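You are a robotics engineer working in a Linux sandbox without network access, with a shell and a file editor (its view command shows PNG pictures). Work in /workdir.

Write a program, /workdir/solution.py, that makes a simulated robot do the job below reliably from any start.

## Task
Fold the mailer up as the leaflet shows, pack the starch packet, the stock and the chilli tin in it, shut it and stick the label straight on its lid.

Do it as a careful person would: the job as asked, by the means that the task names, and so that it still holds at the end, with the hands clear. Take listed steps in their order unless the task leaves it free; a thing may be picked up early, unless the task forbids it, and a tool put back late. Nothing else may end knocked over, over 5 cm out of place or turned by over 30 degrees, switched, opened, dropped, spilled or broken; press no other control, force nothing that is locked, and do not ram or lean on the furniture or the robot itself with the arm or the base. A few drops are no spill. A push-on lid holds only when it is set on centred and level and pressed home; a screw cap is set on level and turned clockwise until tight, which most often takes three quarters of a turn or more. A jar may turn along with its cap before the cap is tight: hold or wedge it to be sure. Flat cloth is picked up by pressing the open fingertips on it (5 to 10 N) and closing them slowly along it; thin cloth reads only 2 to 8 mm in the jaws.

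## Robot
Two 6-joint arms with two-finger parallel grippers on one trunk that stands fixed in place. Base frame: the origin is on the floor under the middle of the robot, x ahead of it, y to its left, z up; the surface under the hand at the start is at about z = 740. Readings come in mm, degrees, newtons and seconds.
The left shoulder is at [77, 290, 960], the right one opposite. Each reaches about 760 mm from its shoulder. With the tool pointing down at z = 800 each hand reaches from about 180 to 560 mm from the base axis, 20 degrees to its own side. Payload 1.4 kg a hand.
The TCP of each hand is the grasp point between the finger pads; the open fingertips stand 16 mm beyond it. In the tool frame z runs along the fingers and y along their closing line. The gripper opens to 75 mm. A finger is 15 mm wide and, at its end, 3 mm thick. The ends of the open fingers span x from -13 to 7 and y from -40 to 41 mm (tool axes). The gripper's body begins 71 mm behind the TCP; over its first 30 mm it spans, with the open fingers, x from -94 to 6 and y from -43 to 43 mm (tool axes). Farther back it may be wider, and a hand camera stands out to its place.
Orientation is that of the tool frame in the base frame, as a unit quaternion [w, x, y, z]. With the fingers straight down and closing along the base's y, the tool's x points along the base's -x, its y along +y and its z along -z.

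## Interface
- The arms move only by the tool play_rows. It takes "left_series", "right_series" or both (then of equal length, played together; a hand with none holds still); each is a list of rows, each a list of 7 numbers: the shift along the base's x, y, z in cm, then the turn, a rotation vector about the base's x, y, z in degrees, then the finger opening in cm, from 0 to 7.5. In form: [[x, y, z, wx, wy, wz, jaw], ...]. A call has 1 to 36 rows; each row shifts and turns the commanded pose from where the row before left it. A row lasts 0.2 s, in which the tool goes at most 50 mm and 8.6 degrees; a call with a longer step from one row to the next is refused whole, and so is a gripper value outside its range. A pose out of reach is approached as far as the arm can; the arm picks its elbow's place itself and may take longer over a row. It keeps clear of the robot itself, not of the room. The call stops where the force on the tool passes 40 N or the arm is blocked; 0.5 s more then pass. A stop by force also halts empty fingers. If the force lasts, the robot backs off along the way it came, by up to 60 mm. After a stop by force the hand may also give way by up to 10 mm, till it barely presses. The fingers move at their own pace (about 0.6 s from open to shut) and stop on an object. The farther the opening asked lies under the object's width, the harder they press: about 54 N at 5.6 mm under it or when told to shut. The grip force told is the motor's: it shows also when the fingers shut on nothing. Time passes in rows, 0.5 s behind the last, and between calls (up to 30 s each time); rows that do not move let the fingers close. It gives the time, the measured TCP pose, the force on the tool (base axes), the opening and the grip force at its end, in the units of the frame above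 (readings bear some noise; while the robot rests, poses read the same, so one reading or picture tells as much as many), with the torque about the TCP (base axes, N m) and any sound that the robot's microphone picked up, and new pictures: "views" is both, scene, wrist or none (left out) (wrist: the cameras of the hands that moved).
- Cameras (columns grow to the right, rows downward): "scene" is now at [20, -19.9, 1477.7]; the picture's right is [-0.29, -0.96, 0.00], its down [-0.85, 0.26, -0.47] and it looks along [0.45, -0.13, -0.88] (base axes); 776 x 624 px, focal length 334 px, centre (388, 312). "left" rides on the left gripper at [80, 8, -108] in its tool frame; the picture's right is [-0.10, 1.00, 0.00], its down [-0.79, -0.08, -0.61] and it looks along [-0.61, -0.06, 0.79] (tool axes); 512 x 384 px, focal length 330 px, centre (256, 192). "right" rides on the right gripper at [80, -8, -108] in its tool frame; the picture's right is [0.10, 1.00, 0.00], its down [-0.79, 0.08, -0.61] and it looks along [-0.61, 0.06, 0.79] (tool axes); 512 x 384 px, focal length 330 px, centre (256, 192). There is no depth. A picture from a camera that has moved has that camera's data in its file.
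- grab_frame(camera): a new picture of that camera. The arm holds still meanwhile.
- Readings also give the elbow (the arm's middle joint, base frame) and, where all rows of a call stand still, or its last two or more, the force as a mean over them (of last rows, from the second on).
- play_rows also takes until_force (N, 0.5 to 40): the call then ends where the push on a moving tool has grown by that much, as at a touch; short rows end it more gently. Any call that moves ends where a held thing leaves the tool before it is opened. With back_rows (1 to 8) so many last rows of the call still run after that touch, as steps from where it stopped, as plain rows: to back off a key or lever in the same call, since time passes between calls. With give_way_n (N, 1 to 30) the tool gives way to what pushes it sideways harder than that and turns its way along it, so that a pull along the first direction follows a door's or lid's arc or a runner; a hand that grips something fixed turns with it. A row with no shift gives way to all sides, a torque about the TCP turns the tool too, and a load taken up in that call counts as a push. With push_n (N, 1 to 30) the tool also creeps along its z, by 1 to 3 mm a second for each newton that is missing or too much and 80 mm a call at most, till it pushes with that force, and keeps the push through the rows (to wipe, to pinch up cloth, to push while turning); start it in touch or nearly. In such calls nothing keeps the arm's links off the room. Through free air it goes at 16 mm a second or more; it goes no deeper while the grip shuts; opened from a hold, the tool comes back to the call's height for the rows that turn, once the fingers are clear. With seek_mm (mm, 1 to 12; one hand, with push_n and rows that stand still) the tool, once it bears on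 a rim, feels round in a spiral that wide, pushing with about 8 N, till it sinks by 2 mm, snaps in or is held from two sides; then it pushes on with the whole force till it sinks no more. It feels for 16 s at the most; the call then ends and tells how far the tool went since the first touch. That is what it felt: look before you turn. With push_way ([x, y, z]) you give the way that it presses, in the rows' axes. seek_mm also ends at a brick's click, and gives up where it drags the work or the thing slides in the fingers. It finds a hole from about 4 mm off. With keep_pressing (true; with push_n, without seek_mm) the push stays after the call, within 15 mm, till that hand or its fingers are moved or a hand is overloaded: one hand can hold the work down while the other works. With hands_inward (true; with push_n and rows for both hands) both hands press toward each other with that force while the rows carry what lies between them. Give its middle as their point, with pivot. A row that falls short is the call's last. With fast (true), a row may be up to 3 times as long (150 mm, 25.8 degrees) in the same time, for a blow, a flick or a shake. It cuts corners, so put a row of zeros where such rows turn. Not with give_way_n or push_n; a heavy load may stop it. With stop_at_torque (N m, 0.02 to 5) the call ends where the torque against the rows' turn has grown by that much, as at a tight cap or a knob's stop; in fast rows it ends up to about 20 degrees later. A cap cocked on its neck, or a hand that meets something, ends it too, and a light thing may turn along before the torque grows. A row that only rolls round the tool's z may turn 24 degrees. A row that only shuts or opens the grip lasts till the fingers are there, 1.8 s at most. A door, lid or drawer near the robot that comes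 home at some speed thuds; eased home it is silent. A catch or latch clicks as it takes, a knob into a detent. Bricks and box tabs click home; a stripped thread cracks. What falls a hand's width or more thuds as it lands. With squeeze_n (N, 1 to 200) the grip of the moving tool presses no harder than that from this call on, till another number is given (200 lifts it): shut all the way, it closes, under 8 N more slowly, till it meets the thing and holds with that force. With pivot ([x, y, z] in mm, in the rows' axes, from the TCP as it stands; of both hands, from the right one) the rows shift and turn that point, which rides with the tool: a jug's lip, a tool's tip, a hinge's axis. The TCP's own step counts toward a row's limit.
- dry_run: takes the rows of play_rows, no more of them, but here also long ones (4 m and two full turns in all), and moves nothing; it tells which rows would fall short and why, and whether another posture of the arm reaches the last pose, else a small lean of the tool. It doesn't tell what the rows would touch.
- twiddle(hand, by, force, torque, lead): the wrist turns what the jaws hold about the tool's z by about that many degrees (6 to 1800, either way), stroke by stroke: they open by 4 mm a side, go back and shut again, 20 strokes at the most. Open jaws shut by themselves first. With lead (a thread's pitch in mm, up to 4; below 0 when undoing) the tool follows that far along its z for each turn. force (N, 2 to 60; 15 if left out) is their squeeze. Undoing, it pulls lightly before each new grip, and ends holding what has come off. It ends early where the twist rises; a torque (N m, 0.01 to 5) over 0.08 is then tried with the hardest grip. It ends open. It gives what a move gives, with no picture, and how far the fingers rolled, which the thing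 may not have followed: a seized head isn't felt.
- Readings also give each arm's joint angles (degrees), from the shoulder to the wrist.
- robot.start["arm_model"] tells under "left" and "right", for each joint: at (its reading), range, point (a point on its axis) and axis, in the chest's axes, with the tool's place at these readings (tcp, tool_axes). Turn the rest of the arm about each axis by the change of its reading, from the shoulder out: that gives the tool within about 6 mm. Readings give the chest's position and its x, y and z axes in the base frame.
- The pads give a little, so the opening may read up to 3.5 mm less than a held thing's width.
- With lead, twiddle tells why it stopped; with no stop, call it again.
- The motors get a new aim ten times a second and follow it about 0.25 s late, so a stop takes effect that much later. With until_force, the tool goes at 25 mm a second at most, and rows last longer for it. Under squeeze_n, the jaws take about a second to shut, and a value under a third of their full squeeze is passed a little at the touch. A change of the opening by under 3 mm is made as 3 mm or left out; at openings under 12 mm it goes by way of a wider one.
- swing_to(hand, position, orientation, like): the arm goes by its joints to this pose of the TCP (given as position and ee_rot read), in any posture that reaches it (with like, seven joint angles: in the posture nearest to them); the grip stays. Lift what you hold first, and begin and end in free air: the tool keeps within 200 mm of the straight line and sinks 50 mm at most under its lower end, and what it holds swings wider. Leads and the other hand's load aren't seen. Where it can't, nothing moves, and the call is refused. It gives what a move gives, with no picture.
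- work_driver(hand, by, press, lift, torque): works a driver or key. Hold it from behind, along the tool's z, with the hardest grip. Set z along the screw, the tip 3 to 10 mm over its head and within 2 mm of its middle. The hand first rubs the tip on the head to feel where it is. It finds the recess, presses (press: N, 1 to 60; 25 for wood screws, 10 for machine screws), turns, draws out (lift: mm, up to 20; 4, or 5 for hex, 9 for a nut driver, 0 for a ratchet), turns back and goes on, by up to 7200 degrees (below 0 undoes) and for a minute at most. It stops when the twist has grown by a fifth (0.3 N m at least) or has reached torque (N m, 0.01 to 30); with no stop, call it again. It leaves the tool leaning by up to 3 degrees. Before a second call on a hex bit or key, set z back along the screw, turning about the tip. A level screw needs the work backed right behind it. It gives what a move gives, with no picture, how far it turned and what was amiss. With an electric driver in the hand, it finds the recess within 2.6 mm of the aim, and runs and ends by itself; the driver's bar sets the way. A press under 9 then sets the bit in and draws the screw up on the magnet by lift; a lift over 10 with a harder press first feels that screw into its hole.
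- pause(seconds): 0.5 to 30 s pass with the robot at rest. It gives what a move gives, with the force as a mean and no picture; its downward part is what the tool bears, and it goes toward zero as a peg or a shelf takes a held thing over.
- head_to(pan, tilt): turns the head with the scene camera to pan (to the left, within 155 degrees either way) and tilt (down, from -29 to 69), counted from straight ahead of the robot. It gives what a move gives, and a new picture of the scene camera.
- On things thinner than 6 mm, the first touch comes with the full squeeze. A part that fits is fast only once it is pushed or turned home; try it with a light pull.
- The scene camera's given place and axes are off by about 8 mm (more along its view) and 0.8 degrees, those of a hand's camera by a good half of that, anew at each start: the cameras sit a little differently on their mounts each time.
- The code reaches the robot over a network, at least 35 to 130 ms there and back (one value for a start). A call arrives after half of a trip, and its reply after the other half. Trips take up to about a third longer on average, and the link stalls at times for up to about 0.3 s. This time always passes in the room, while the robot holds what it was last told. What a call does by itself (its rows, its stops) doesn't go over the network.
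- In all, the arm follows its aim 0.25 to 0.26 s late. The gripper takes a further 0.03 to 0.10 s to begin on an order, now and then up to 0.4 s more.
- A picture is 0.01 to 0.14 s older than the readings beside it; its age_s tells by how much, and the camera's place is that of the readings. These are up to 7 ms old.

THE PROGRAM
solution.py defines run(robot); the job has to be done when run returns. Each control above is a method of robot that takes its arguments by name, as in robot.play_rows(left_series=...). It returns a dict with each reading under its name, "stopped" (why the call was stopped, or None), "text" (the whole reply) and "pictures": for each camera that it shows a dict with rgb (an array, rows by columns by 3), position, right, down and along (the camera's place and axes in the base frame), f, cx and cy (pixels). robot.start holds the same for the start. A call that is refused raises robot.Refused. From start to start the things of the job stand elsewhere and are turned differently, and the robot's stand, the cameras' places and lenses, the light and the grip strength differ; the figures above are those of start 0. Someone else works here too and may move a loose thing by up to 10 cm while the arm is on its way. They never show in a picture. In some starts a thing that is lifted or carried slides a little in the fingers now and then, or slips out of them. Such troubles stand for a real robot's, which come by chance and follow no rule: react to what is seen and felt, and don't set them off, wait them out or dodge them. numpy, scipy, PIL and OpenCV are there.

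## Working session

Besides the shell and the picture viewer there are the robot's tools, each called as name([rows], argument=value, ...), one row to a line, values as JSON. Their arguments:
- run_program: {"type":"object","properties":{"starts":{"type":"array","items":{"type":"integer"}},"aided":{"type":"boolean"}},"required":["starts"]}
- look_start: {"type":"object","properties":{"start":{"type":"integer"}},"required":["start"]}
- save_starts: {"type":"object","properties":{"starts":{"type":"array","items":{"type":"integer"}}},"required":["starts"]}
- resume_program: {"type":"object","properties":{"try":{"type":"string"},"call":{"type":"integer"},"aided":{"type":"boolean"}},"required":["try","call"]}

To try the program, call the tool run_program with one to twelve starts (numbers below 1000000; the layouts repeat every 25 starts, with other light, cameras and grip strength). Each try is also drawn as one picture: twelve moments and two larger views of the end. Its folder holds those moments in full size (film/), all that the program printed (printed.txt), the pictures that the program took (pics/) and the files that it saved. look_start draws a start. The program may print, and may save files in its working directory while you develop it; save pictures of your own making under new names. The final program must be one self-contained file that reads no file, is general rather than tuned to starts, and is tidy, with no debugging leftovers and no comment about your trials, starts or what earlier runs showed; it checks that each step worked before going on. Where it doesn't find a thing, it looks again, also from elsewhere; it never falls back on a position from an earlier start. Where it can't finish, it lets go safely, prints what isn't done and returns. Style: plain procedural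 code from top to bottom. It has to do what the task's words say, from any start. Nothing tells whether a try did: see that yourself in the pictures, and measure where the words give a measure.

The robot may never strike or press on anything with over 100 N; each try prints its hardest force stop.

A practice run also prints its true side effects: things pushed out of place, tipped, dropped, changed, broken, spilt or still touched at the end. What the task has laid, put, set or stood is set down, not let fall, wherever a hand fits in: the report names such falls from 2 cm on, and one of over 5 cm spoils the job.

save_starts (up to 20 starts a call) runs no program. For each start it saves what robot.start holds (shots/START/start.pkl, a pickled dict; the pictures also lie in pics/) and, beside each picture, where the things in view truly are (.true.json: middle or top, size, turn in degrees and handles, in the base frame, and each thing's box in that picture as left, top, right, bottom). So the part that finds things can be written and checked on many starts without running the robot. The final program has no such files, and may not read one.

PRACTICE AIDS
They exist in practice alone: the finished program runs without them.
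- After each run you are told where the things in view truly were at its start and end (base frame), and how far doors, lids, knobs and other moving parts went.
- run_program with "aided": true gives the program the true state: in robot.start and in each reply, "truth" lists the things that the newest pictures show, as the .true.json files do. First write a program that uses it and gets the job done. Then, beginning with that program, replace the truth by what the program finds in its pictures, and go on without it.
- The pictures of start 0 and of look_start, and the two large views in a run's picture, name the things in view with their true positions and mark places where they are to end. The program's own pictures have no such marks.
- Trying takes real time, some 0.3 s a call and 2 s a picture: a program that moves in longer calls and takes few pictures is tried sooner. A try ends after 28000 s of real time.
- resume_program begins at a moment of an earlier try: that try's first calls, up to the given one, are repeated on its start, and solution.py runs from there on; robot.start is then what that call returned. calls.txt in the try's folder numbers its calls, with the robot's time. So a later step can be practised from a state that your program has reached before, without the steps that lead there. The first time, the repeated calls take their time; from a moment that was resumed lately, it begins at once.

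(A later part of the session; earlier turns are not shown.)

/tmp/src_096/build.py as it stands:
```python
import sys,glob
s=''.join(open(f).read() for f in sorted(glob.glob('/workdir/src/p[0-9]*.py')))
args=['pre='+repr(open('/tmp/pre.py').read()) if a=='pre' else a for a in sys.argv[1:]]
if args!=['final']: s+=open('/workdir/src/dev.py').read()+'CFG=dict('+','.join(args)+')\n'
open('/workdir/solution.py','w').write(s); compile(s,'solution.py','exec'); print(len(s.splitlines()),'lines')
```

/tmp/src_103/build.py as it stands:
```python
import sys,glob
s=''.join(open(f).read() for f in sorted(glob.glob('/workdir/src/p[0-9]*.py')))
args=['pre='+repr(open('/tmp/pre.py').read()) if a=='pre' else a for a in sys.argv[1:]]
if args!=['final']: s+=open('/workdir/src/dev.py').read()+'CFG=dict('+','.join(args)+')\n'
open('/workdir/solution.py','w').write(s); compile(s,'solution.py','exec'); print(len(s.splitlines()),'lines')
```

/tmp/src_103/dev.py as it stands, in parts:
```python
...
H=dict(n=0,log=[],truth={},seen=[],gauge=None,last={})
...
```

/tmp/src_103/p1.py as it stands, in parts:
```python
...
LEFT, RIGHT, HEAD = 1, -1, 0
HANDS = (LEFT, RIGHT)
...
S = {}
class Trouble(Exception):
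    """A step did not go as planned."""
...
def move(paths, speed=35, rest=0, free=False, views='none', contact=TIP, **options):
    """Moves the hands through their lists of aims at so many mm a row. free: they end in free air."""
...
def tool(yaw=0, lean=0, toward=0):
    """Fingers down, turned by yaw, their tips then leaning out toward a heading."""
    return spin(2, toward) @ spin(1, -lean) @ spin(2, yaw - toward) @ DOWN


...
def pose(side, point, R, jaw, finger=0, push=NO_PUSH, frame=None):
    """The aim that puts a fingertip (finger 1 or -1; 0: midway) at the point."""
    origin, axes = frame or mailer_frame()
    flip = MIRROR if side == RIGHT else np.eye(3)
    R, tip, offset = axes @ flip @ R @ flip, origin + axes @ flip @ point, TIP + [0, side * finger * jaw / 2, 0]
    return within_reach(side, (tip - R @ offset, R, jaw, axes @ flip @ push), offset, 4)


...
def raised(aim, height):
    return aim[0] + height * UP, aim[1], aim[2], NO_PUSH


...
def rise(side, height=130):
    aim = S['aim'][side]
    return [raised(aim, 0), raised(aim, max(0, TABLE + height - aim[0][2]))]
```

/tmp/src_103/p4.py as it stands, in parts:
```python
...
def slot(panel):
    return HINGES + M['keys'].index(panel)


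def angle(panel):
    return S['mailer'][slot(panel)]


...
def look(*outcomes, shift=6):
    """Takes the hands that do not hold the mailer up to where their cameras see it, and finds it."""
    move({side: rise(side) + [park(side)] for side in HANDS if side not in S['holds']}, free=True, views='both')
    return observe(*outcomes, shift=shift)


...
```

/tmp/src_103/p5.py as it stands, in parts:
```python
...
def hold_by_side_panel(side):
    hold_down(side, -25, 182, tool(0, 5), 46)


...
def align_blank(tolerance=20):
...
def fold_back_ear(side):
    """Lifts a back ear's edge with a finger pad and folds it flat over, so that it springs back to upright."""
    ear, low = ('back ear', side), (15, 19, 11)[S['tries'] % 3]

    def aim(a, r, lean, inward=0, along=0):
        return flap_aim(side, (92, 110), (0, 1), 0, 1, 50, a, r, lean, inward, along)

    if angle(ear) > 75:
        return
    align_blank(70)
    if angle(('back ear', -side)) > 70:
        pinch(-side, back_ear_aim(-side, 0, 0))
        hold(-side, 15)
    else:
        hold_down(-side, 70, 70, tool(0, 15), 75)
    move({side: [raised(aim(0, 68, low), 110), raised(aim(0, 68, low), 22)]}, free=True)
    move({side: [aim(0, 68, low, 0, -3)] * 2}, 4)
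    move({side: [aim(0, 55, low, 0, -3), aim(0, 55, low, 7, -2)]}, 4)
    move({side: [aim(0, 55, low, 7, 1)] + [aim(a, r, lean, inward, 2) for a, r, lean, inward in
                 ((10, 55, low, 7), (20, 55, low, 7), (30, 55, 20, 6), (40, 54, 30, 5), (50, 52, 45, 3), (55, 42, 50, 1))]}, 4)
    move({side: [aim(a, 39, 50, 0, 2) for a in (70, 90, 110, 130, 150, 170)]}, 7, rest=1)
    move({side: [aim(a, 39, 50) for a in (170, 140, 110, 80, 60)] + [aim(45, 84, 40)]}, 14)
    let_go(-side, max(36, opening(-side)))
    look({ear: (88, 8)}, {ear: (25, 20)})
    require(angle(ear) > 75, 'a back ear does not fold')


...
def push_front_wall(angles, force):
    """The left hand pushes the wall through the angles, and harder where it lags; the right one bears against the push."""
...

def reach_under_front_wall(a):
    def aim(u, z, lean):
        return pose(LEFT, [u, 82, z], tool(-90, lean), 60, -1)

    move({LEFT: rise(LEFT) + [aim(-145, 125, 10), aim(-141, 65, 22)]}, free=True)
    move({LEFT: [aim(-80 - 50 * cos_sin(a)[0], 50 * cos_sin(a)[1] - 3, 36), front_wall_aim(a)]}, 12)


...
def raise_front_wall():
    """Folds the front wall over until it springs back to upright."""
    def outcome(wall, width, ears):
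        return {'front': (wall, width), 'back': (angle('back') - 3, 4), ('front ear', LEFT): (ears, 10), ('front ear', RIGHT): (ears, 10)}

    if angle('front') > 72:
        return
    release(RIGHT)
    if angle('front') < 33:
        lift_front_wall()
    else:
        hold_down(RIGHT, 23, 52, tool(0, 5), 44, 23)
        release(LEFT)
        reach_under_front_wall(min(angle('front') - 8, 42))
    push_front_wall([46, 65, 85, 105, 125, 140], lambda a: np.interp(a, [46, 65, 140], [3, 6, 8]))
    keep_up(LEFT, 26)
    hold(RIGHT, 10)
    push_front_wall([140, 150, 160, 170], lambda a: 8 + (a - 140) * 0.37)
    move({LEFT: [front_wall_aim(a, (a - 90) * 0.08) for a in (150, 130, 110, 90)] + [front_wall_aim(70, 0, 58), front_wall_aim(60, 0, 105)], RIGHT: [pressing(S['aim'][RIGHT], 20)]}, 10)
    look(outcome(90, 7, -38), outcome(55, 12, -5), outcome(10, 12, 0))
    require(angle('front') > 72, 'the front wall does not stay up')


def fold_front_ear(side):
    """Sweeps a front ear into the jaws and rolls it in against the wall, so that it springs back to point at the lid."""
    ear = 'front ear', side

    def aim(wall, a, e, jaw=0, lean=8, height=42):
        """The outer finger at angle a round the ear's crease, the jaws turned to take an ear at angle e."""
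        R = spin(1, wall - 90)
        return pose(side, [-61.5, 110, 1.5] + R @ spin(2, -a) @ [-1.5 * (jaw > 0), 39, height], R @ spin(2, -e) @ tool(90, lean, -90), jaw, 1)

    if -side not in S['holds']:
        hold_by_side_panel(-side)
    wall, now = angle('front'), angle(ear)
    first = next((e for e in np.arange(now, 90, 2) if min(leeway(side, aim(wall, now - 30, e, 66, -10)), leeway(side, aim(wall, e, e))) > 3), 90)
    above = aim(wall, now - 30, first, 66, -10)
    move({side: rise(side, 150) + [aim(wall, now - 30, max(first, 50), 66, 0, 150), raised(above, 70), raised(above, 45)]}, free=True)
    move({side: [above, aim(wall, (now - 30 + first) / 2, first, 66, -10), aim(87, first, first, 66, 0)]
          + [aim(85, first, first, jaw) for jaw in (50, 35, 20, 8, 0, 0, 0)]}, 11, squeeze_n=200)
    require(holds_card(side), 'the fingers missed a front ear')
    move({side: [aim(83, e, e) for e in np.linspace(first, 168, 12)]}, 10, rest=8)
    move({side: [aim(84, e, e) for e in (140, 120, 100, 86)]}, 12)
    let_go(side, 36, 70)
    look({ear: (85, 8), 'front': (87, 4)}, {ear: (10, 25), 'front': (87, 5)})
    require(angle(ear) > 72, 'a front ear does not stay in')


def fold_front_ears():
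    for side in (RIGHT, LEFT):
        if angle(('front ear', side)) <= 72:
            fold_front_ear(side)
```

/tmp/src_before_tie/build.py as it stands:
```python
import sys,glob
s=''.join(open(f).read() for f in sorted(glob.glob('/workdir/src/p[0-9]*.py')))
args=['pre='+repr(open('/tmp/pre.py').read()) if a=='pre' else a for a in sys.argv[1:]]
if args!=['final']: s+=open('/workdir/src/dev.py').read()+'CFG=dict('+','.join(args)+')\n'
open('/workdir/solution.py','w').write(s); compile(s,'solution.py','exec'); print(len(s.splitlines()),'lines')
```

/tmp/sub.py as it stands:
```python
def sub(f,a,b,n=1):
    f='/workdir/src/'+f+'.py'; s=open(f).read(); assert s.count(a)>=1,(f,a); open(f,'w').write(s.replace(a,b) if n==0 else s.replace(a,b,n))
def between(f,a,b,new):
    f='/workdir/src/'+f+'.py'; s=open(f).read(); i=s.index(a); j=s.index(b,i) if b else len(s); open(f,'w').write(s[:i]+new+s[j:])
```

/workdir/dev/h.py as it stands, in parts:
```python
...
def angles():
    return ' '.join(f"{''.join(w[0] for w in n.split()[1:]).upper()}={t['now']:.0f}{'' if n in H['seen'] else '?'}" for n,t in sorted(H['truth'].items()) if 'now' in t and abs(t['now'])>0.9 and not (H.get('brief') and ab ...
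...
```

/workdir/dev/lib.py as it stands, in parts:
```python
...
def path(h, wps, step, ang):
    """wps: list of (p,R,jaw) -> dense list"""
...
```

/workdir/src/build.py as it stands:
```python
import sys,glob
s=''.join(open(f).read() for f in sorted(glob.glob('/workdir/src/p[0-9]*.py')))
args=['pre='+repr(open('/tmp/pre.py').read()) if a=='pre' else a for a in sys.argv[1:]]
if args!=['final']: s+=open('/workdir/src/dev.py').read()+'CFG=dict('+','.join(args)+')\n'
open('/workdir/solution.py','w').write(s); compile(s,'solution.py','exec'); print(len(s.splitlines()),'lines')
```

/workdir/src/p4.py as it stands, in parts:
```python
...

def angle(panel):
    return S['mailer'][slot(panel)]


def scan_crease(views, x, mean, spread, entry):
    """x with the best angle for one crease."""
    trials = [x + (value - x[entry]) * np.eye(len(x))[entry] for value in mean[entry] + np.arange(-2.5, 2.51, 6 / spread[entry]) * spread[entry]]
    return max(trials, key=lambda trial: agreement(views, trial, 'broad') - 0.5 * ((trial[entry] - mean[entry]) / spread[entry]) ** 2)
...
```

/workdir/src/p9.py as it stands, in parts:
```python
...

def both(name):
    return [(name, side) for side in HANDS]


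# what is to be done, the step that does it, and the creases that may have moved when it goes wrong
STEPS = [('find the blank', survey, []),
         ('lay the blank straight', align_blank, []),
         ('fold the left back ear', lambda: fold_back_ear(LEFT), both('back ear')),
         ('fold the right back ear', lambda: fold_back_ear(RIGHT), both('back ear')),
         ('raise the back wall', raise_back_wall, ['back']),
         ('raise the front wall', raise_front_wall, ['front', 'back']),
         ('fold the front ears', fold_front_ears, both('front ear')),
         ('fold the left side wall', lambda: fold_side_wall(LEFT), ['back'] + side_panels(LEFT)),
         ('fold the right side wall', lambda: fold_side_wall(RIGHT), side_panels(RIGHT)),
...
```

```bash
cd /workdir && rm -rf /tmp/src_104 && cp -r src /tmp/src_104 && cat > /tmp/e.py <<'EOF'
import sys; sys.path.insert(0,'/tmp')
from sub import *
sub('p5',"""    align_blank(70)
    if angle(('back ear', -side)) > 70:
""","""    align_blank(70)
    move({side: [raised(aim(0, 68, low), 130)]})
    if angle(('back ear', -side)) > 70:
""")
sub('p5',"""    move({side: [raised(aim(0, 68, low), 110), raised(aim(0, 68, low), 22)]}, free=True)
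""","""    move({side: [raised(aim(0, 68, low), 22)]}, free=True)
""")
sub('p5',"""def reach_under_front_wall(a):
    def aim(u, z, lean):
        return pose(LEFT, [u, 82, z], tool(-90, lean), 60, -1)

    move({LEFT: rise(LEFT) + [aim(-145, 125, 10), aim(-141, 65, 22)]}, free=True)
""","""def beside_front_wall():
    \"\"\"Where the left hand has room to turn without meeting the right arm.\"\"\"
    return pose(LEFT, [-125, 185, 135], tool(-90, 20), 60, -1)


def reach_under_front_wall(a):
    def aim(u, z, lean):
        return pose(LEFT, [u, 82, z], tool(-90, lean), 60, -1)

    move({LEFT: rise(LEFT) + [beside_front_wall(), aim(-145, 125, 14), aim(-141, 65, 22)]}, free=True)
""")
sub('p5',"""    push_front_wall([140, 150, 160, 170], lambda a: 8 + (a - 140) * 0.37)
""","""    S['mailer'][[slot(panel) for panel in ['front'] + both('front ear')]] = 85, -30, -30  # where they would spring back to
    push_front_wall([140, 150, 160, 170], lambda a: 8 + (a - 140) * 0.37)
""")
sub('p5',"""    look(outcome(90, 7, -38),""","""    move({LEFT: rise(LEFT) + [beside_front_wall()]})
    look(outcome(90, 7, -38),""")
sub('p5',"""    if -side not in S['holds']:
        hold_by_side_panel(-side)
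    wall, now = angle('front'), angle(ear)
""","""    if angle(ear) > 72:
        return
    if -side not in S['holds']:
        hold_by_side_panel(-side)
    wall, now = angle('front'), angle(ear)
""")
between('p5',"\n\ndef fold_front_ears():",None,"")
sub('p9',"""def both(name):
    return [(name, side) for side in HANDS]


""","")
sub('p4',"""def angle(panel):
    return S['mailer'][slot(panel)]
""","""def angle(panel):
    return S['mailer'][slot(panel)]


def both(name):
    return [(name, side) for side in HANDS]
""")
sub('p9',"""lambda: fold_back_ear(LEFT), both('back ear')),""","""lambda: fold_back_ear(LEFT), [('back ear', LEFT)]),""")
sub('p9',"""('raise the front wall', raise_front_wall, ['front', 'back']),
         ('fold the front ears', fold_front_ears, both('front ear')),""","""('raise the front wall', raise_front_wall, ['front', 'back']),
         ('fold the right front ear', lambda: fold_front_ear(RIGHT), [('front ear', RIGHT)]),
         ('fold the left front ear', lambda: fold_front_ear(LEFT), [('front ear', LEFT)]),""")
EOF
python3 /tmp/e.py && tail -5 src/p5.py && cat src/p7.py
```

```text
    move({side: [aim(83, e, e) for e in np.linspace(first, 168, 12)]}, 10, rest=8)
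    move({side: [aim(84, e, e) for e in (140, 120, 100, 86)]}, 12)
    let_go(side, 36, 70)
    look({ear: (85, 8), 'front': (87, 4)}, {ear: (10, 25), 'front': (87, 5)})
    require(angle(ear) > 72, 'a front ear does not stay in')


# ---------------------------------------------------------------- goods

def block(length, width, height):
    return np.array([[u * length / 2, v * width / 2, z] for u in (-1, 1) for v in (-1, 1) for z in (0, height)])


def disc(diameter, height):
    return np.array([[c * diameter / 2, s * diameter / 2, z] for c, s in zip(*cos_sin(np.arange(0, 360, 15))) for z in (0, height)])


# colour: rows of weights for the logarithms of red, green and blue; shapes: its corners in each way of lying; yaw and lean:
# of the hand in the mailer; v: where it is set down and slid to, so that the row of goods leaves room for the lid's wings
GOODS = {'starch packet': dict(colour=[(-2, 0, 2), (0, -4, 4)], shapes=[block(100, 52, 20), block(100, 20, 52)], yaw=0, lean=26, v=(-46, -46)),
         'stock': dict(colour=[(-3.7, 3.7, 0), (0, 3.7, -3.7)], shapes=[block(85, 50, 20), block(85, 20, 50)], yaw=0, lean=26, v=(19, 3)),
         'chilli tin': dict(colour=[(1.25, -1.6, 0.35)], shapes=[disc(54, 20)], yaw=-90, lean=10, v=(65, 50))}
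WAYS = np.array(cos_sin(np.arange(0, 360, 15)))


def coloured(view, name, level=0.55, fringe=0.55):
    """Where a thing's colour reaches the level, with the fringe round it."""
    logs = cv2.log(cv2.GaussianBlur(view['rgb'], (3, 3), 0).astype(np.float32) + 8) - np.float32([0.5, 0, -0.5]) * np.float32(S['warm'][view['camera']] - 0.42)
    strength = (logs @ np.float32(GOODS[name]['colour']).T).min(2)
    count, labels = cv2.connectedComponents((strength > fringe).astype(np.uint8))
    mask = (np.bincount(labels[strength > level], minlength=count) > (40 if view['camera'] else 4))[labels].astype(np.uint8)
    return cv2.morphologyEx(mask, cv2.MORPH_CLOSE, np.ones((41, 41) if view['camera'] else (7, 7), np.uint8))  # bridges print and glare


def patches(mask):
    outlines = cv2.findContours(cv2.morphologyEx(mask, cv2.MORPH_CLOSE, np.ones((3, 3), np.uint8)), cv2.RETR_EXTERNAL, cv2.CHAIN_APPROX_SIMPLE)[0]
    return [outline[:, 0] for outline in outlines if cv2.contourArea(outline) > 60]


def goods_patches(view, name):
    return [pixels for fringe in (0.55, 0.3, 0.13) for pixels in patches(coloured(view, name, 0.55, fringe))]


def flattened(view, picture, frame, length, width):
    """What a picture shows on a rectangle of a plane, in 1 mm cells; rows run along the frame's x."""
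    cells = np.moveaxis(np.mgrid[:length, :width, :1][..., 0], 0, -1) - [(length - 1) / 2, (width - 1) / 2, 0]
    return cv2.remap(picture, project(view, frame[0] + cells @ frame[1].T).astype(np.float32), None, cv2.INTER_LINEAR)


def footprint(view, pixels, z):
    """Middle, heading of the longer side, length and width of the rectangle round these pixels, taken to lie at height z."""
    rays = np.c_[(pixels - view['centre']) / view['f'], np.ones(len(pixels))] @ view['axes'].T
    points = view['position'] + rays * (z - view['position'][2]) / np.minimum(rays[:, 2:], -0.01)
    middle, size, heading = cv2.minAreaRect(points[:, :2].astype(np.float32))
    return np.array([*middle, z]), (heading + 90 * (size[0] > size[1])) % 180 - 90, max(size), min(size)


def fit_outline(view, pixels, corners, frame, spread):
    """Moves a convex thing until its outline is that of the pixels. Returns the misfit in pixels, and its frame."""
    reach, limits = (pixels @ WAYS).max(0) + 0.5, np.subtract(view['rgb'].shape[1::-1], 1)

    def moved(x):
        return frame[0] + frame[1] @ (x * spread)[:3], frame[1] @ turn((x * spread)[3:])

    def misses(x):
        origin, axes = moved(x)
        outline = project(view, origin + corners @ axes.T)
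        seen = np.clip(outline, 0, limits)
        return np.r_[(seen @ WAYS).max(0) - reach, np.abs(outline - seen).max() / 2, 2 * x]

    fit = least_squares(misses, np.zeros(6), loss='soft_l1', max_nfev=25)
    return np.abs(fit.fun[:-6]).mean(), moved(fit.x)


def find_goods(name):
    """Frame and corners of a thing that lies on the tray or the table, or None."""
    shapes, found = GOODS[name]['shapes'], []
    for view in fresh_views():
        for pixels in goods_patches(view, name):
            middle, heading, _, _ = footprint(view, pixels, TABLE + 18)
            if 180 < middle[0] < 720 and -350 < middle[1] < 680:
                for corners in shapes:
                    misfit, frame = fit_outline(view, pixels, corners, (middle - 14 * UP, spin(2, heading)), [60, 60, 0.1, 0.05, 0.05, 30 if view['camera'] else 0.05])
                    found.append((misfit / 5.5 + 0.3 * (corners is not shapes[0]), frame, corners))
    misfit, *thing = min(found, key=lambda entry: entry[0], default=[np.inf])
    return thing if misfit < 1 else None


def still_there(name, thing):
    """Whether the hand's camera shows the thing within the outline that it had."""
    view, ((origin, axes), corners) = plain_view(LEFT), thing
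    outline = cv2.convexHull(project(view, origin + corners @ axes.T).astype(np.float32))[:, 0]
    return any(((pixels @ WAYS).max(0) - (outline @ WAYS).max(0)).max() < 25 and cv2.contourArea(pixels) > 0.3 * cv2.contourArea(outline)
               for pixels in goods_patches(view, name))


def is_packed(name):
    """Whether the newest pictures show the thing's colour inside the mailer."""
    origin, axes = mailer_frame()
    return any(flattened(view, coloured(view, name, 0.9, 0.9), (origin + 23 * UP, axes), 116, 204).sum() > 350 for view in fresh_views())


def seek(side, find):
    """Looks for a thing with the hand out of the head's way, and then from other places."""
    for x, y, yaw in ((240, 395, 0), (330, 330, 60), (440, 370, -70), (300, 280, 0)):
        move({side: rise(side, 200) + [pose(side, [x, y, 240], tool(yaw), 72, frame=frame_at([0, 0, 0]))]}, free=True, views='both')
        thing = find()
        if thing:
            return thing
    raise Trouble('the thing is not to be seen')


def close_in(side, find, lookout):
    """Finds a thing and looks again from its lookout, until it lies where it was last seen."""
    thing = seek(side, find)
    for _ in range(5):
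        aim = lookout(thing)
        move({side: rise(side, 110) + [raised(aim, 40), aim]}, free=True, views='wrist')
        thing = find()
        if not thing:
            thing = seek(side, find)
        elif np.linalg.norm(lookout(thing)[0] - aim[0]) < 25 and np.linalg.norm(turn_of(lookout(thing)[1] @ aim[1].T)) < 20:
            return thing
    raise Trouble('the thing does not keep its place')


def goods_lookout(grip):
    return within_reach(LEFT, (grip[0] + 20 * unit(grip[1][:, 0] * [1, 1, 0]) + 60 * UP, *grip[1:]), margin=4)


def goods_grip(thing, lean):
    """Of the grips across a thing, the nearest that keeps the arm off its limits and the camera off the mailer, the robot's stand and the table's side."""
    def grip(R):
        aim = within_reach(LEFT, ([*origin[:2], TABLE + 8] - R @ TIP, R, 72 - 10 * (S['tries'] % 2), NO_PUSH), margin=4)
        return raised(aim, 30 * abs(aim[1][2, 1]))

    def ease(aim):
        rooms = [15]
        for stage in (aim, goods_lookout(aim)):
            camera = stage[0] + stage[1] @ [80, 8, -108]
            rooms += [6 * (leeway(LEFT, stage) - 3), camera[0] - 205, 2 * (np.linalg.norm(card - camera, axis=1).min() - 35), (origin[1] + 60 - camera[1]) / 4]
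        return min(rooms) - 80 * abs(aim[1][2, 1]) - np.linalg.norm(turn_of(aim[1] @ S['aim'][LEFT][1].T)) / 14

    (origin, axes), corners = thing
    turns, shifts = panel_frames(*mailer_frame(), S['mailer'][HINGES:])
    card = np.einsum('nij,nj->ni', turns[M['panel']], M['points']) + shifts[M['panel']]
    ways = (axes, spin(2, 180) @ axes) if len(corners) == 8 else [spin(2, heading) for heading in range(-90, 91, 30)]
    return max((grip(R @ tool(0, lean)) for R in ways), key=ease)


def make_room(name, grip):
    """Slides a thing away from a neighbour that lies where a finger is to come down. Returns whether it did."""
    view, top = plain_view(LEFT), raised(backed(grip, 0, 0), 16)
    others, across = sum(coloured(view, other) for other in GOODS if other != name), grip[1][:, 1]
    axes = np.array([np.cross(across, UP), across, UP]).T
    for away in (across, -across):
        if flattened(view, others, (top[0] + top[1] @ TIP - grip[2] / 2 * away, axes), 30, 12).sum() > 30:
            there = top[0] + 22 * away, *top[1:]
            move({LEFT: [raised(top, 30)]}, free=True)
            move({LEFT: [top, pressing(top, 4), (*there[:3], 2.5 * away - 4 * UP), (*there[:3], 2.5 * away - 4 * UP), there]}, 5)
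            return True
    return False


def grip_offset(name, corners):
    """How far a held thing lies from its place between the fingertips, in the mailer's axes."""
    view, (p, R), axes = plain_view(LEFT), measured(LEFT), mailer_frame()[1]
    expected = p + R @ TIP - 4 * UP, axes @ spin(2, GOODS[name]['yaw'])
    fits = [fit_outline(view, pixels, corners, expected, [15, 2, 4, 3, 15, 3]) for pixels in goods_patches(view, name)]
    misfit, (centre, _) = min(fits, key=lambda fit: fit[0], default=(np.inf, expected))
    return np.clip(axes.T @ (centre - expected[0]) * (misfit < 8), [-10, -12, -10], [14, 12, 2])


def pack(name):
    """The left hand sets a thing down in the mailer and slides it up to the one before."""
    yaw, lean, (first, last) = (GOODS[name][key] for key in ('yaw', 'lean', 'v'))

    def aim(u, v, z, jaw=0, push=NO_PUSH):
        return pose(LEFT, [u, v, z] - offset, tool(yaw, lean, yaw), jaw, 0, push)

    def check_grip():
        require(abs(opening(LEFT) - width) < 7, f'the {name} is not in the fingers')

    if is_packed(name):
        return
    offset = np.zeros(3)
    move({LEFT: rise(LEFT) + [pose(LEFT, [-35, 290, 150], tool(0, 15), 72)]})
    for _ in range(3):
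        thing = close_in(LEFT, lambda: find_goods(name), lambda thing: goods_lookout(goods_grip(thing, lean)))
        grip, width = goods_grip(thing, lean), np.ptp(thing[1][:, 1])
        if not make_room(name, grip):
            break
    move({LEFT: [backed(grip, 40), backed(grip, 24)]}, 15, rest=1, views='wrist')
    require(still_there(name, thing), f'the {name} has been moved')
    move({LEFT: [grip]}, 7, rest=1)
    keep_up(LEFT, 10)
    move({LEFT: [backed(grip, 0, 0)] * 6}, squeeze_n=25)
    check_grip()
    try:
        move({LEFT: [raised(S['aim'][LEFT], 30)]}, 10)
        check_grip()
        move({LEFT: [raised(S['aim'][LEFT], 20), pose(LEFT, [-35, 300, 75], tool(0, lean), 0), aim(-35, 240, 103), aim(-30, first, 103)]}, 25, free=True, views='both')
        check_grip()
        observe()
        offset = grip_offset(name, thing[1])
        move({LEFT: [aim(0, first, 103), aim(0, first, 32)]}, 14)
        move({LEFT: [aim(0, first, 7)]}, 5, rest=1)
        require(tip_error(LEFT)[2] < 30, f'the {name} does not go down into the mailer')
    except Trouble:
        if abs(opening(LEFT) - width) < 7:
            move({LEFT: rise(LEFT, 125) + [pose(LEFT, [-35, 260, 110], tool(0, lean), 0), raised(backed(grip, 0, 0), 60)]}, 25, free=True)
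            move({LEFT: [backed(grip, 0, 0)] * 3 + [grip] * 4}, 7)
        raise
    move({LEFT: [aim(8, last, 8, 0, unit([8, last - first, 0]))]}, 4, rest=2)
    move({LEFT: [aim(8, last, 7, 0, -2 * UP)] * 2 + [aim(8, last + 2, 7, width + 7)] * 4 + [aim(5, last + 2, 50, width + 7)]}, 10)
    move({LEFT: [aim(0, last + 2, 100, width + 7), aim(-40, last / 2, 135, 60), aim(-40, 215, 160, 60)]}, 25)
    look()
    require(is_packed(name), f'the {name} is not in the mailer')
```

```bash
cd /workdir && cat > /tmp/pre.py <<'EOF'
S['tries']=0
_push=push_front_wall
def push_front_wall(angles, force):
    if len(angles)==6 and not H.get('forced') and int(os.getcwd().split('_start')[-1])>=480:
        H['forced']=1; _push(angles[:4],force); raise Trouble('forced')
    _push(angles,force)
EOF
python3 src/build.py pre override=False "until='fold the left side wall'"
```

```text
1908 lines
```

run_program(starts=[430,455,480,500,438,487], aided=true)

```text
start 430: the program ran to its end; ended at 396 s after 143 calls; force stops 0; side effects: kit box right side is still touched; kit box right inner is still touched; picture: runs/105_start430/film.png
truly, at the start (base frame, mm): mailer middle [452.0, -178.0, 741.0], turned -30.0 degrees; starch packet middle [394.0, 234.0, 754.0], turned -69.0 degrees; mailer inside top [454.0, -175.0, 743.0], turned -30.0 degrees; stock middle [478.0, 262.0, 754.0], turned -69.0 degrees; chilli tin middle [307.0, 206.0, 754.0], turned -72.0 degrees; label middle [375.0, -459.0, 815.0], turned -108.0 degrees; label feeder middle [409.0, -470.0, 777.0], turned -108.0 degrees; white goods tray middle [391.0, 233.0, 747.0], turned -72.0 degrees; mailer front wall middle [402.0, -263.0, 741.0], turned to 0.0 degrees (shut 90.0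, open 0.0); mailer left front ear middle [284.0, -192.0, 741.0], turned to -0.0 degrees (shut 90.0, open 0.0); mailer right front ear middle [521.0, -331.0, 741.0], turned to -0.0 degrees (shut 90.0, open 0.0)
truly, at the end (base frame, mm): mailer middle [403.0, -125.0, 742.0], turned -90.0 degrees; starch packet middle [393.0, 236.0, 754.0], turned -69.0 degrees; mailer inside top [407.0, -125.0, 743.0], turned -90.0 degrees; stock middle [478.0, 263.0, 754.0], turned -69.0 degrees; chilli tin middle [306.0, 208.0, 754.0], turned -72.0 degrees; label middle [375.0, -459.0, 815.0], turned -108.0 degrees; mailer right wall top middle [403.0, -315.0, 741.0], turned to -0.1 degrees (shut 90.0, open 0.0); mailer right outer wall middle [403.0, -275.0, 741.0], turned to -0.0 degrees (shut 90.0, open 0.0); mailer right inner wall middle [403.0, -354.0, 741.0], turned to 0.2 degrees (shut 90.0, open 0.0); mailer right front ear middle [366.0, -237.0, 779.0], turned to 85.8 degrees (shut 90.0, open 0.0); mailer right back ear middle [478.0, -235.0, 784.0], turned to 90.1 degrees (shut 90.0, open 0.0); label feeder middle [409.0, -470.0, 777.0], turned -108.0 degrees; mailer front wall middle [338.0, -125.0, 778.0], turned to 84.4 degrees (shut 90.0, open 0.0); mailer left front ear middle [365.0, -14.0, 779.0], turned to 86.4 degrees (shut 90.0, open 0.0); mailer left inner wall middle [403.0, 103.0, 751.0], turned to 2.2 degrees (shut 90.0, open 0.0); mailer left wall top middle [403.0, 64.0, 746.0], turned to 2.3 degrees (shut 90.0, open 0.0)
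truly, parts that move: mailer front wall turns from 90 (shut) to 0 (open) degrees: 0 at the start, 0 to 161.4 on the way, 84.4 at the end; mailer left front ear turns from 90 (shut) to 0 (open) degrees: -0 at the start, -77.8 to 164.3 on the way, 86.4 at the end; mailer right front ear turns from 90 (shut) to 0 (open) degrees: -0 at the start, -77.8 to 164.4 on the way, 85.8 at the end; mailer left outer wall turns from 90 (shut) to 0 (open) degrees: 0 at the start, -0.1 to 4.3 on the way, 3.4 at the end; mailer left wall top turns from 90 (shut) to 0 (open) degrees: 0 at the start, -0.1 to 4.4 on the way, 2.3 at the end; mailer right outer wall turns from 90 (shut) to 0 (open) degrees: 0 at the start, 0 to 4.3 on the way, -0 at the end; mailer left inner wall turns from 90 (shut) to 0 (open) degrees: 0 at the start, 0 to 11.9 on the way, 2.2 at the end; mailer right wall top turns from 90 (shut) to 0 (open) degrees: 0 at the start, -0.3 to 0.1 on the way, -0.1 at the end
DONE

start 455: the program ran to its end; ended at 356 s after 129 calls; force stops 0; side effects: kit box right side is still touched; kit box right inner is still touched; picture: runs/105_start455/film.png
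truly, at the start (base frame, mm): mailer middle [452.0, -178.0, 741.0], turned -30.0 degrees; starch packet middle [394.0, 234.0, 754.0], turned -69.0 degrees; mailer inside top [454.0, -175.0, 743.0], turned -30.0 degrees; stock middle [478.0, 262.0, 754.0], turned -69.0 degrees; chilli tin middle [307.0, 206.0, 754.0], turned -72.0 degrees; label middle [375.0, -459.0, 815.0], turned -108.0 degrees; mailer left outer wall middle [322.0, -102.0, 741.0], turned to 0.0 degrees (shut 90.0, open 0.0); mailer left wall top middle [288.0, -82.0, 741.0], turned to 0.0 degrees (shut 90.0, open 0.0); mailer left front ear middle [284.0, -192.0, 741.0], turned to -0.0 degrees (shut 90.0, open 0.0); mailer left inner wall middle [254.0, -62.0, 741.0], turned to 0.0 degrees (shut 90.0, open 0.0); mailer left back ear middle [382.0, -25.0, 741.0], turned to 0.0 degrees (shut 90.0, open 0.0); mailer front wall middle [402.0, -263.0, 741.0], turned to 0.0 degrees (shut 90.0, open 0.0); mailer left lid wing middle [439.0, 55.0, 741.0], turned to 0.0 degrees (shut 90.0, open 0.0); white goods tray middle [391.0, 233.0, 747.0], turned -72.0 degrees; mailer back wall middle [501.0, -94.0, 741.0], turned to -0.0 degrees (shut 90.0, open 0.0); mailer lid middle [550.0, -11.0, 741.0], turned to -0.0 degrees (shut 90.0, open 0.0)
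truly, at the end (base frame, mm): mailer middle [406.0, -122.0, 742.0], turned -91.0 degrees; starch packet middle [391.0, 241.0, 754.0], turned -71.0 degrees; mailer inside top [410.0, -122.0, 743.0], turned -91.0 degrees; stock middle [476.0, 266.0, 754.0], turned -71.0 degrees; chilli tin middle [304.0, 215.0, 754.0], turned -74.0 degrees; label middle [375.0, -459.0, 815.0], turned -108.0 degrees; mailer right wall top middle [404.0, -312.0, 741.0], turned to 0.4 degrees (shut 90.0, open 0.0); mailer right outer wall middle [404.0, -272.0, 741.0], turned to -0.1 degrees (shut 90.0, open 0.0); mailer right inner wall middle [403.0, -351.0, 741.0], turned to -0.3 degrees (shut 90.0, open 0.0); mailer right front ear middle [367.0, -233.0, 779.0], turned to 86.6 degrees (shut 90.0, open 0.0); mailer right back ear middle [481.0, -233.0, 784.0], turned to 89.9 degrees (shut 90.0, open 0.0); label feeder middle [409.0, -470.0, 777.0], turned -108.0 degrees; mailer front wall middle [341.0, -122.0, 778.0], turned to 84.4 degrees (shut 90.0, open 0.0); mailer left front ear middle [370.0, -10.0, 779.0], turned to 86.3 degrees (shut 90.0, open 0.0); mailer left inner wall middle [409.0, 107.0, 742.0], turned to -0.4 degrees (shut 90.0, open 0.0); mailer left wall top middle [408.0, 68.0, 742.0], turned to 0.4 degrees (shut 90.0, open 0.0)
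truly, parts that move: mailer left outer wall turns from 90 (shut) to 0 (open) degrees: 0 at the start, -0.8 to 2.3 on the way, 0 at the end; mailer left wall top turns from 90 (shut) to 0 (open) degrees: 0 at the start, 0 to 0.8 on the way, 0.4 at the end; mailer left front ear turns from 90 (shut) to 0 (open) degrees: -0 at the start, -77.3 to 163.7 on the way, 86.3 at the end; mailer left inner wall turns from 90 (shut) to 0 (open) degrees: 0 at the start, -0.4 to 0.6 on the way, -0.4 at the end; mailer left back ear turns from 90 (shut) to 0 (open) degrees: 0 at the start, 0 to 172 on the way, 88.2 at the end; mailer front wall turns from 90 (shut) to 0 (open) degrees: 0 at the start, 0 to 161.3 on the way, 84.4 at the end; mailer left lid wing turns from 90 (shut) to 0 (open) degrees: 0 at the start, 0 to 0.3 on the way, 0.3 at the end; mailer back wall turns from 90 (shut) to 0 (open) degrees: -0 at the start, -0.2 to 89.1 on the way, 31.9 at the end
DONE

start 480: the program ran to its end; ended at 352 s after 147 calls; force stops 0; side effects: kit box is still touched; picture: runs/105_start480/film.png
truly, at the start (base frame, mm): mailer middle [452.0, -178.0, 741.0], turned -30.0 degrees; starch packet middle [394.0, 234.0, 754.0], turned -69.0 degrees; mailer inside top [454.0, -175.0, 743.0], turned -30.0 degrees; stock middle [478.0, 262.0, 754.0], turned -69.0 degrees; chilli tin middle [307.0, 206.0, 754.0], turned -72.0 degrees; label middle [375.0, -459.0, 815.0], turned -108.0 degrees; mailer left inner wall middle [254.0, -62.0, 741.0], turned to 0.0 degrees (shut 90.0, open 0.0); label feeder middle [409.0, -470.0, 777.0], turned -108.0 degrees; mailer left back ear middle [382.0, -25.0, 741.0], turned to 0.0 degrees (shut 90.0, open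 0.0); mailer left wall top middle [288.0, -82.0, 741.0], turned to 0.0 degrees (shut 90.0, open 0.0); mailer left lid wing middle [439.0, 55.0, 741.0], turned to 0.0 degrees (shut 90.0, open 0.0); mailer left outer wall middle [322.0, -102.0, 741.0], turned to 0.0 degrees (shut 90.0, open 0.0); white goods tray middle [391.0, 233.0, 747.0], turned -72.0 degrees; mailer left front ear middle [284.0, -192.0, 741.0], turned to -0.0 degrees (shut 90.0, open 0.0); mailer back wall middle [501.0, -94.0, 741.0], turned to -0.0 degrees (shut 90.0, open 0.0); mailer front wall middle [402.0, -263.0, 741.0], turned to 0.0 degrees (shut 90.0, open 0.0)
truly, at the end (base frame, mm): mailer middle [415.0, -127.0, 741.0], turned -85.0 degrees; mailer inside top [419.0, -126.0, 743.0], turned -85.0 degrees; mailer back wall middle [508.0, -119.0, 761.0], turned to 32.5 degrees (shut 90.0, open 0.0); mailer right outer wall middle [429.0, -276.0, 742.0], turned to 0.5 degrees (shut 90.0, open 0.0); mailer front wall middle [332.0, -134.0, 770.0], turned to 51.2 degrees (shut 90.0, open 0.0); mailer right front ear middle [345.0, -271.0, 769.0], turned to 1.0 degrees (shut 90.0, open 0.0); mailer right wall top middle [432.0, -316.0, 742.0], turned to 0.0 degrees (shut 90.0, open 0.0); mailer left front ear middle [320.0, 3.0, 769.0], turned to -0.0 degrees (shut 90.0, open 0.0); mailer lid middle [588.0, -112.0, 813.0], turned to 0.1 degrees (shut 90.0, open 0.0); mailer left back ear middle [482.0, -9.0, 784.0], turned to 87.7 degrees (shut 90.0, open 0.0); mailer right inner wall middle [435.0, -355.0, 742.0], turned to -0.0 degrees (shut 90.0, open 0.0); mailer left outer wall middle [402.0, 23.0, 742.0], turned to 0.1 degrees (shut 90.0, open 0.0); mailer left lid wing middle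 [577.0, 17.0, 813.0], turned to 0.2 degrees (shut 90.0, open 0.0); mailer tuck flap middle [666.0, -105.0, 863.0], turned to 0.1 degrees (shut 90.0, open 0.0); label feeder middle [409.0, -470.0, 777.0], turned -108.0 degrees; white goods tray middle [388.0, 238.0, 747.0], turned -74.0 degrees
truly, parts that move: mailer left inner wall turns from 90 (shut) to 0 (open) degrees: 0 at the start, 0 to 0.6 on the way, 0.6 at the end; mailer left back ear turns from 90 (shut) to 0 (open) degrees: 0 at the start, 0 to 172 on the way, 87.7 at the end; mailer left wall top turns from 90 (shut) to 0 (open) degrees: 0 at the start, -0.1 to 0.6 on the way, 0.6 at the end; mailer left lid wing turns from 90 (shut) to 0 (open) degrees: 0 at the start, 0 to 0.3 on the way, 0.2 at the end; mailer left outer wall turns from 90 (shut) to 0 (open) degrees: 0 at the start, -1.7 to 0.1 on the way, 0.1 at the end; mailer left front ear turns from 90 (shut) to 0 (open) degrees: -0 at the start, -0 to 0.1 on the way, -0 at the end; mailer back wall turns from 90 (shut) to 0 (open) degrees: -0 at the start, -0.2 to 88.9 on the way, 32.5 at the end; mailer front wall turns from 90 (shut) to 0 (open) degrees: 0 at the start, 0 to 103.7 on the way, 51.2 at the end
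FAILED raise the front wall: RuntimeError('raise the front wall: a pose is out of reach')

start 500: the program ran to its end; ended at 348 s after 122 calls; force stops 0; side effects: kit box right side is still touched; kit box right inner is still touched; picture: runs/105_start500/film.png
truly, at the start (base frame, mm): mailer middle [338.0, -129.0, 741.0], turned -72.0 degrees; starch packet middle [336.0, 230.0, 754.0], turned -79.0 degrees; mailer inside top [342.0, -128.0, 743.0], turned -72.0 degrees; stock middle [425.0, 241.0, 754.0], turned -79.0 degrees; chilli tin middle [246.0, 218.0, 754.0], turned -82.0 degrees; label middle [290.0, -497.0, 815.0], turned -88.0 degrees; mailer left inner wall middle [268.0, 89.0, 741.0], turned to 0.0 degrees (shut 90.0, open 0.0); mailer left wall top middle [280.0, 51.0, 741.0], turned to 0.0 degrees (shut 90.0, open 0.0); mailer front wall middle [245.0, -159.0, 741.0], turned to 0.0 degrees (shut 90.0, open 0.0); mailer left outer wall middle [292.0, 13.0, 741.0], turned to 0.0 degrees (shut 90.0, open 0.0); mailer back wall middle [431.0, -99.0, 741.0], turned to -0.0 degrees (shut 90.0, open 0.0); mailer left front ear middle [204.0, -28.0, 741.0], turned to -0.0 degrees (shut 90.0, open 0.0); white goods tray middle [333.0, 229.0, 747.0], turned -82.0 degrees; mailer right front ear middle [288.0, -290.0, 741.0], turned to -0.0 degrees (shut 90.0, open 0.0); mailer left back ear middle [388.0, 31.0, 741.0], turned to 0.0 degrees (shut 90.0, open 0.0); mailer right outer wall middle [384.0, -272.0, 741.0], turned to 0.0 degrees (shut 90.0, open 0.0)
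truly, at the end (base frame, mm): mailer middle [399.0, -116.0, 742.0], turned -91.0 degrees; starch packet middle [336.0, 233.0, 754.0], turned -80.0 degrees; mailer inside top [403.0, -116.0, 743.0], turned -91.0 degrees; stock middle [424.0, 245.0, 754.0], turned -80.0 degrees; chilli tin middle [246.0, 222.0, 754.0], turned -83.0 degrees; label middle [290.0, -497.0, 815.0], turned -88.0 degrees; mailer right wall top middle [395.0, -306.0, 741.0], turned to 0.3 degrees (shut 90.0, open 0.0); mailer right outer wall middle [396.0, -266.0, 741.0], turned to -0.0 degrees (shut 90.0, open 0.0); mailer right inner wall middle [394.0, -345.0, 741.0], turned to -0.2 degrees (shut 90.0, open 0.0); mailer right front ear middle [360.0, -227.0, 779.0], turned to 87.0 degrees (shut 90.0, open 0.0); mailer right back ear middle [472.0, -228.0, 784.0], turned to 90.2 degrees (shut 90.0, open 0.0); mailer front wall middle [334.0, -115.0, 778.0], turned to 84.5 degrees (shut 90.0, open 0.0); mailer left front ear middle [365.0, -4.0, 779.0], turned to 86.3 degrees (shut 90.0, open 0.0); label feeder middle [325.0, -496.0, 777.0], turned -88.0 degrees; mailer left inner wall middle [404.0, 113.0, 742.0], turned to 0.2 degrees (shut 90.0, open 0.0); mailer left wall top middle [404.0, 74.0, 742.0], turned to -0.2 degrees (shut 90.0, open 0.0)
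truly, parts that move: mailer left inner wall turns from 90 (shut) to 0 (open) degrees: 0 at the start, 0 to 1.5 on the way, 0.2 at the end; mailer left wall top turns from 90 (shut) to 0 (open) degrees: 0 at the start, -0.2 to 3.1 on the way, -0.2 at the end; mailer front wall turns from 90 (shut) to 0 (open) degrees: 0 at the start, 0 to 161.5 on the way, 84.5 at the end; mailer left outer wall turns from 90 (shut) to 0 (open) degrees: 0 at the start, 0 to 3.7 on the way, 0 at the end; mailer back wall turns from 90 (shut) to 0 (open) degrees: -0 at the start, -0.1 to 92.2 on the way, 34.7 at the end; mailer left front ear turns from 90 (shut) to 0 (open) degrees: -0 at the start, -78 to 162.9 on the way, 86.3 at the end; mailer right front ear turns from 90 (shut) to 0 (open) degrees: -0 at the start, -78 to 164.8 on the way, 87 at the end; mailer left back ear turns from 90 (shut) to 0 (open) degrees: 0 at the start, 0 to 172 on the way, 88.7 at the end
DONE

start 438: the program ran to its end; ended at 315 s after 110 calls; force stops 1, the hardest at 40 N; side effects: kit box right side is still touched; kit box right inner is still touched; picture: runs/105_start438/film.png
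truly, at the start (base frame, mm): mailer middle [450.0, 161.0, 741.0], turned -61.0 degrees; starch packet middle [507.0, 504.0, 754.0], turned -91.0 degrees; mailer inside top [454.0, 163.0, 743.0], turned -61.0 degrees; stock middle [596.0, 498.0, 754.0], turned -91.0 degrees; chilli tin middle [416.0, 511.0, 754.0], turned -94.0 degrees; label middle [488.0, -295.0, 815.0], turned -103.0 degrees; label feeder middle [523.0, -303.0, 777.0], turned -103.0 degrees; mailer right front ear middle [432.0, -6.0, 741.0], turned to -0.0 degrees (shut 90.0, open 0.0); mailer right inner wall middle [561.0, -39.0, 741.0], turned to 0.0 degrees (shut 90.0, open 0.0); mailer left inner wall middle [339.0, 362.0, 741.0], turned to 0.0 degrees (shut 90.0, open 0.0); mailer right wall top middle [542.0, -5.0, 741.0], turned to 0.0 degrees (shut 90.0, open 0.0); mailer right outer wall middle [523.0, 30.0, 741.0], turned to 0.0 degrees (shut 90.0, open 0.0); mailer left wall top middle [358.0, 327.0, 741.0], turned to 0.0 degrees (shut 90.0, open 0.0); mailer left outer wall middle [378.0, 292.0, 741.0], turned to 0.0 degrees (shut 90.0, open 0.0); mailer left front ear middle [299.0, 235.0, 741.0], turned to -0.0 degrees (shut 90.0, open 0.0); white goods tray middle [504.0, 505.0, 747.0], turned -94.0 degrees
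truly, at the end (base frame, mm): mailer middle [413.0, 3.0, 742.0], turned -97.0 degrees; starch packet middle [507.0, 504.0, 754.0], turned -91.0 degrees; mailer inside top [417.0, 3.0, 743.0], turned -97.0 degrees; stock middle [596.0, 498.0, 754.0], turned -91.0 degrees; chilli tin middle [416.0, 511.0, 754.0], turned -94.0 degrees; label middle [488.0, -295.0, 815.0], turned -103.0 degrees; mailer right wall top middle [390.0, -185.0, 741.0], turned to 0.1 degrees (shut 90.0, open 0.0); mailer right outer wall middle [395.0, -146.0, 741.0], turned to -0.0 degrees (shut 90.0, open 0.0); mailer right inner wall middle [386.0, -224.0, 741.0], turned to 0.0 degrees (shut 90.0, open 0.0); mailer right front ear middle [359.0, -103.0, 781.0], turned to 86.0 degrees (shut 90.0, open 0.0); mailer right back ear middle [476.0, -115.0, 784.0], turned to 90.2 degrees (shut 90.0, open 0.0); mailer front wall middle [345.0, 11.0, 777.0], turned to 78.8 degrees (shut 90.0, open 0.0); mailer left front ear middle [385.0, 119.0, 781.0], turned to 86.5 degrees (shut 90.0, open 0.0); mailer left inner wall middle [440.0, 231.0, 742.0], turned to -0.0 degrees (shut 90.0, open 0.0); mailer left wall top middle [435.0, 192.0, 742.0], turned to 0.0 degrees (shut 90.0, open 0.0); label feeder middle [523.0, -303.0, 777.0], turned -103.0 degrees
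truly, parts that move: mailer right front ear turns from 90 (shut) to 0 (open) degrees: -0 at the start, -6.8 to 164.3 on the way, 86 at the end; mailer right inner wall turns from 90 (shut) to 0 (open) degrees: 0 at the start, -0.1 to 0 on the way, 0 at the end; mailer left inner wall turns from 90 (shut) to 0 (open) degrees: 0 at the start, -0.2 to 0 on the way, -0 at the end; mailer right wall top turns from 90 (shut) to 0 (open) degrees: 0 at the start, 0 to 0.2 on the way, 0.1 at the end; mailer right outer wall turns from 90 (shut) to 0 (open) degrees: 0 at the start, 0 to 1.9 on the way, -0 at the end; mailer left wall top turns from 90 (shut) to 0 (open) degrees: 0 at the start, -0.1 to 0.3 on the way, 0 at the end; mailer left outer wall turns from 90 (shut) to 0 (open) degrees: 0 at the start, 0 to 0.2 on the way, 0 at the end; mailer left front ear turns from 90 (shut) to 0 (open) degrees: -0 at the start, -6.8 to 164.7 on the way, 86.5 at the end
DONE

start 487: the program ran to its end; ended at 387 s after 144 calls; force stops 0; side effects: kit box right side is still touched; kit box right inner is still touched; picture: runs/105_start487/film.png
truly, at the start (base frame, mm): mailer middle [379.0, 75.0, 741.0], turned -123.0 degrees; starch packet middle [370.0, 480.0, 754.0], turned -69.0 degrees; mailer inside top [382.0, 73.0, 743.0], turned -123.0 degrees; stock middle [455.0, 507.0, 754.0], turned -69.0 degrees; chilli tin middle [284.0, 452.0, 754.0], turned -72.0 degrees; label middle [334.0, -302.0, 815.0], turned -87.0 degrees; label feeder middle [369.0, -301.0, 777.0], turned -87.0 degrees; mailer right lid wing middle [472.0, -139.0, 741.0], turned to 0.0 degrees (shut 90.0, open 0.0); mailer right back ear middle [386.0, -93.0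, 741.0], turned to 0.0 degrees (shut 90.0, open 0.0); mailer right inner wall middle [255.0, -117.0, 741.0], turned to 0.0 degrees (shut 90.0, open 0.0); mailer right wall top middle [276.0, -84.0, 741.0], turned to 0.0 degrees (shut 90.0, open 0.0); mailer left front ear middle [372.0, 243.0, 741.0], turned to -0.0 degrees (shut 90.0, open 0.0); mailer right outer wall middle [298.0, -51.0, 741.0], turned to 0.0 degrees (shut 90.0, open 0.0); mailer front wall middle [297.0, 128.0, 741.0], turned to 0.0 degrees (shut 90.0, open 0.0); white goods tray middle [368.0, 479.0, 747.0], turned -72.0 degrees; mailer lid middle [542.0, -30.0, 741.0], turned to -0.0 degrees (shut 90.0, open 0.0)
truly, at the end (base frame, mm): mailer middle [390.0, 34.0, 742.0], turned -91.0 degrees; starch packet middle [370.0, 480.0, 754.0], turned -69.0 degrees; mailer inside top [394.0, 34.0, 743.0], turned -91.0 degrees; stock middle [455.0, 507.0, 754.0], turned -69.0 degrees; chilli tin middle [284.0, 452.0, 754.0], turned -72.0 degrees; label middle [334.0, -302.0, 815.0], turned -87.0 degrees; mailer right wall top middle [387.0, -156.0, 741.0], turned to -0.2 degrees (shut 90.0, open 0.0); mailer right outer wall middle [387.0, -116.0, 741.0], turned to -0.0 degrees (shut 90.0, open 0.0); mailer right inner wall middle [386.0, -195.0, 741.0], turned to 0.3 degrees (shut 90.0, open 0.0); mailer right front ear middle [350.0, -77.0, 779.0], turned to 85.9 degrees (shut 90.0, open 0.0); mailer right back ear middle [463.0, -78.0, 784.0], turned to 89.4 degrees (shut 90.0, open 0.0); label feeder middle [369.0, -301.0, 777.0], turned -87.0 degrees; mailer front wall middle [325.0, 35.0, 778.0], turned to 83.8 degrees (shut 90.0, open 0.0); mailer left front ear middle [354.0, 146.0, 779.0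], turned to 86.3 degrees (shut 90.0, open 0.0); mailer left inner wall middle [394.0, 263.0, 742.0], turned to -0.4 degrees (shut 90.0, open 0.0); mailer left wall top middle [394.0, 224.0, 742.0], turned to 0.4 degrees (shut 90.0, open 0.0)
truly, parts that move: mailer right lid wing turns from 90 (shut) to 0 (open) degrees: 0 at the start, 0 to 0.1 on the way, 0 at the end; mailer right back ear turns from 90 (shut) to 0 (open) degrees: 0 at the start, 0 to 172 on the way, 89.4 at the end; mailer right inner wall turns from 90 (shut) to 0 (open) degrees: 0 at the start, 0 to 0.3 on the way, 0.3 at the end; mailer right wall top turns from 90 (shut) to 0 (open) degrees: 0 at the start, -0.2 to 0 on the way, -0.2 at the end; mailer left front ear turns from 90 (shut) to 0 (open) degrees: -0 at the start, -77.5 to 164.1 on the way, 86.3 at the end; mailer right outer wall turns from 90 (shut) to 0 (open) degrees: 0 at the start, 0 to 1.3 on the way, -0 at the end; mailer front wall turns from 90 (shut) to 0 (open) degrees: 0 at the start, 0 to 161.4 on the way, 83.8 at the end; mailer lid turns from 90 (shut) to 0 (open) degrees: -0 at the start, -0.1 to 0.4 on the way, -0.1 at the end
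DONE
```

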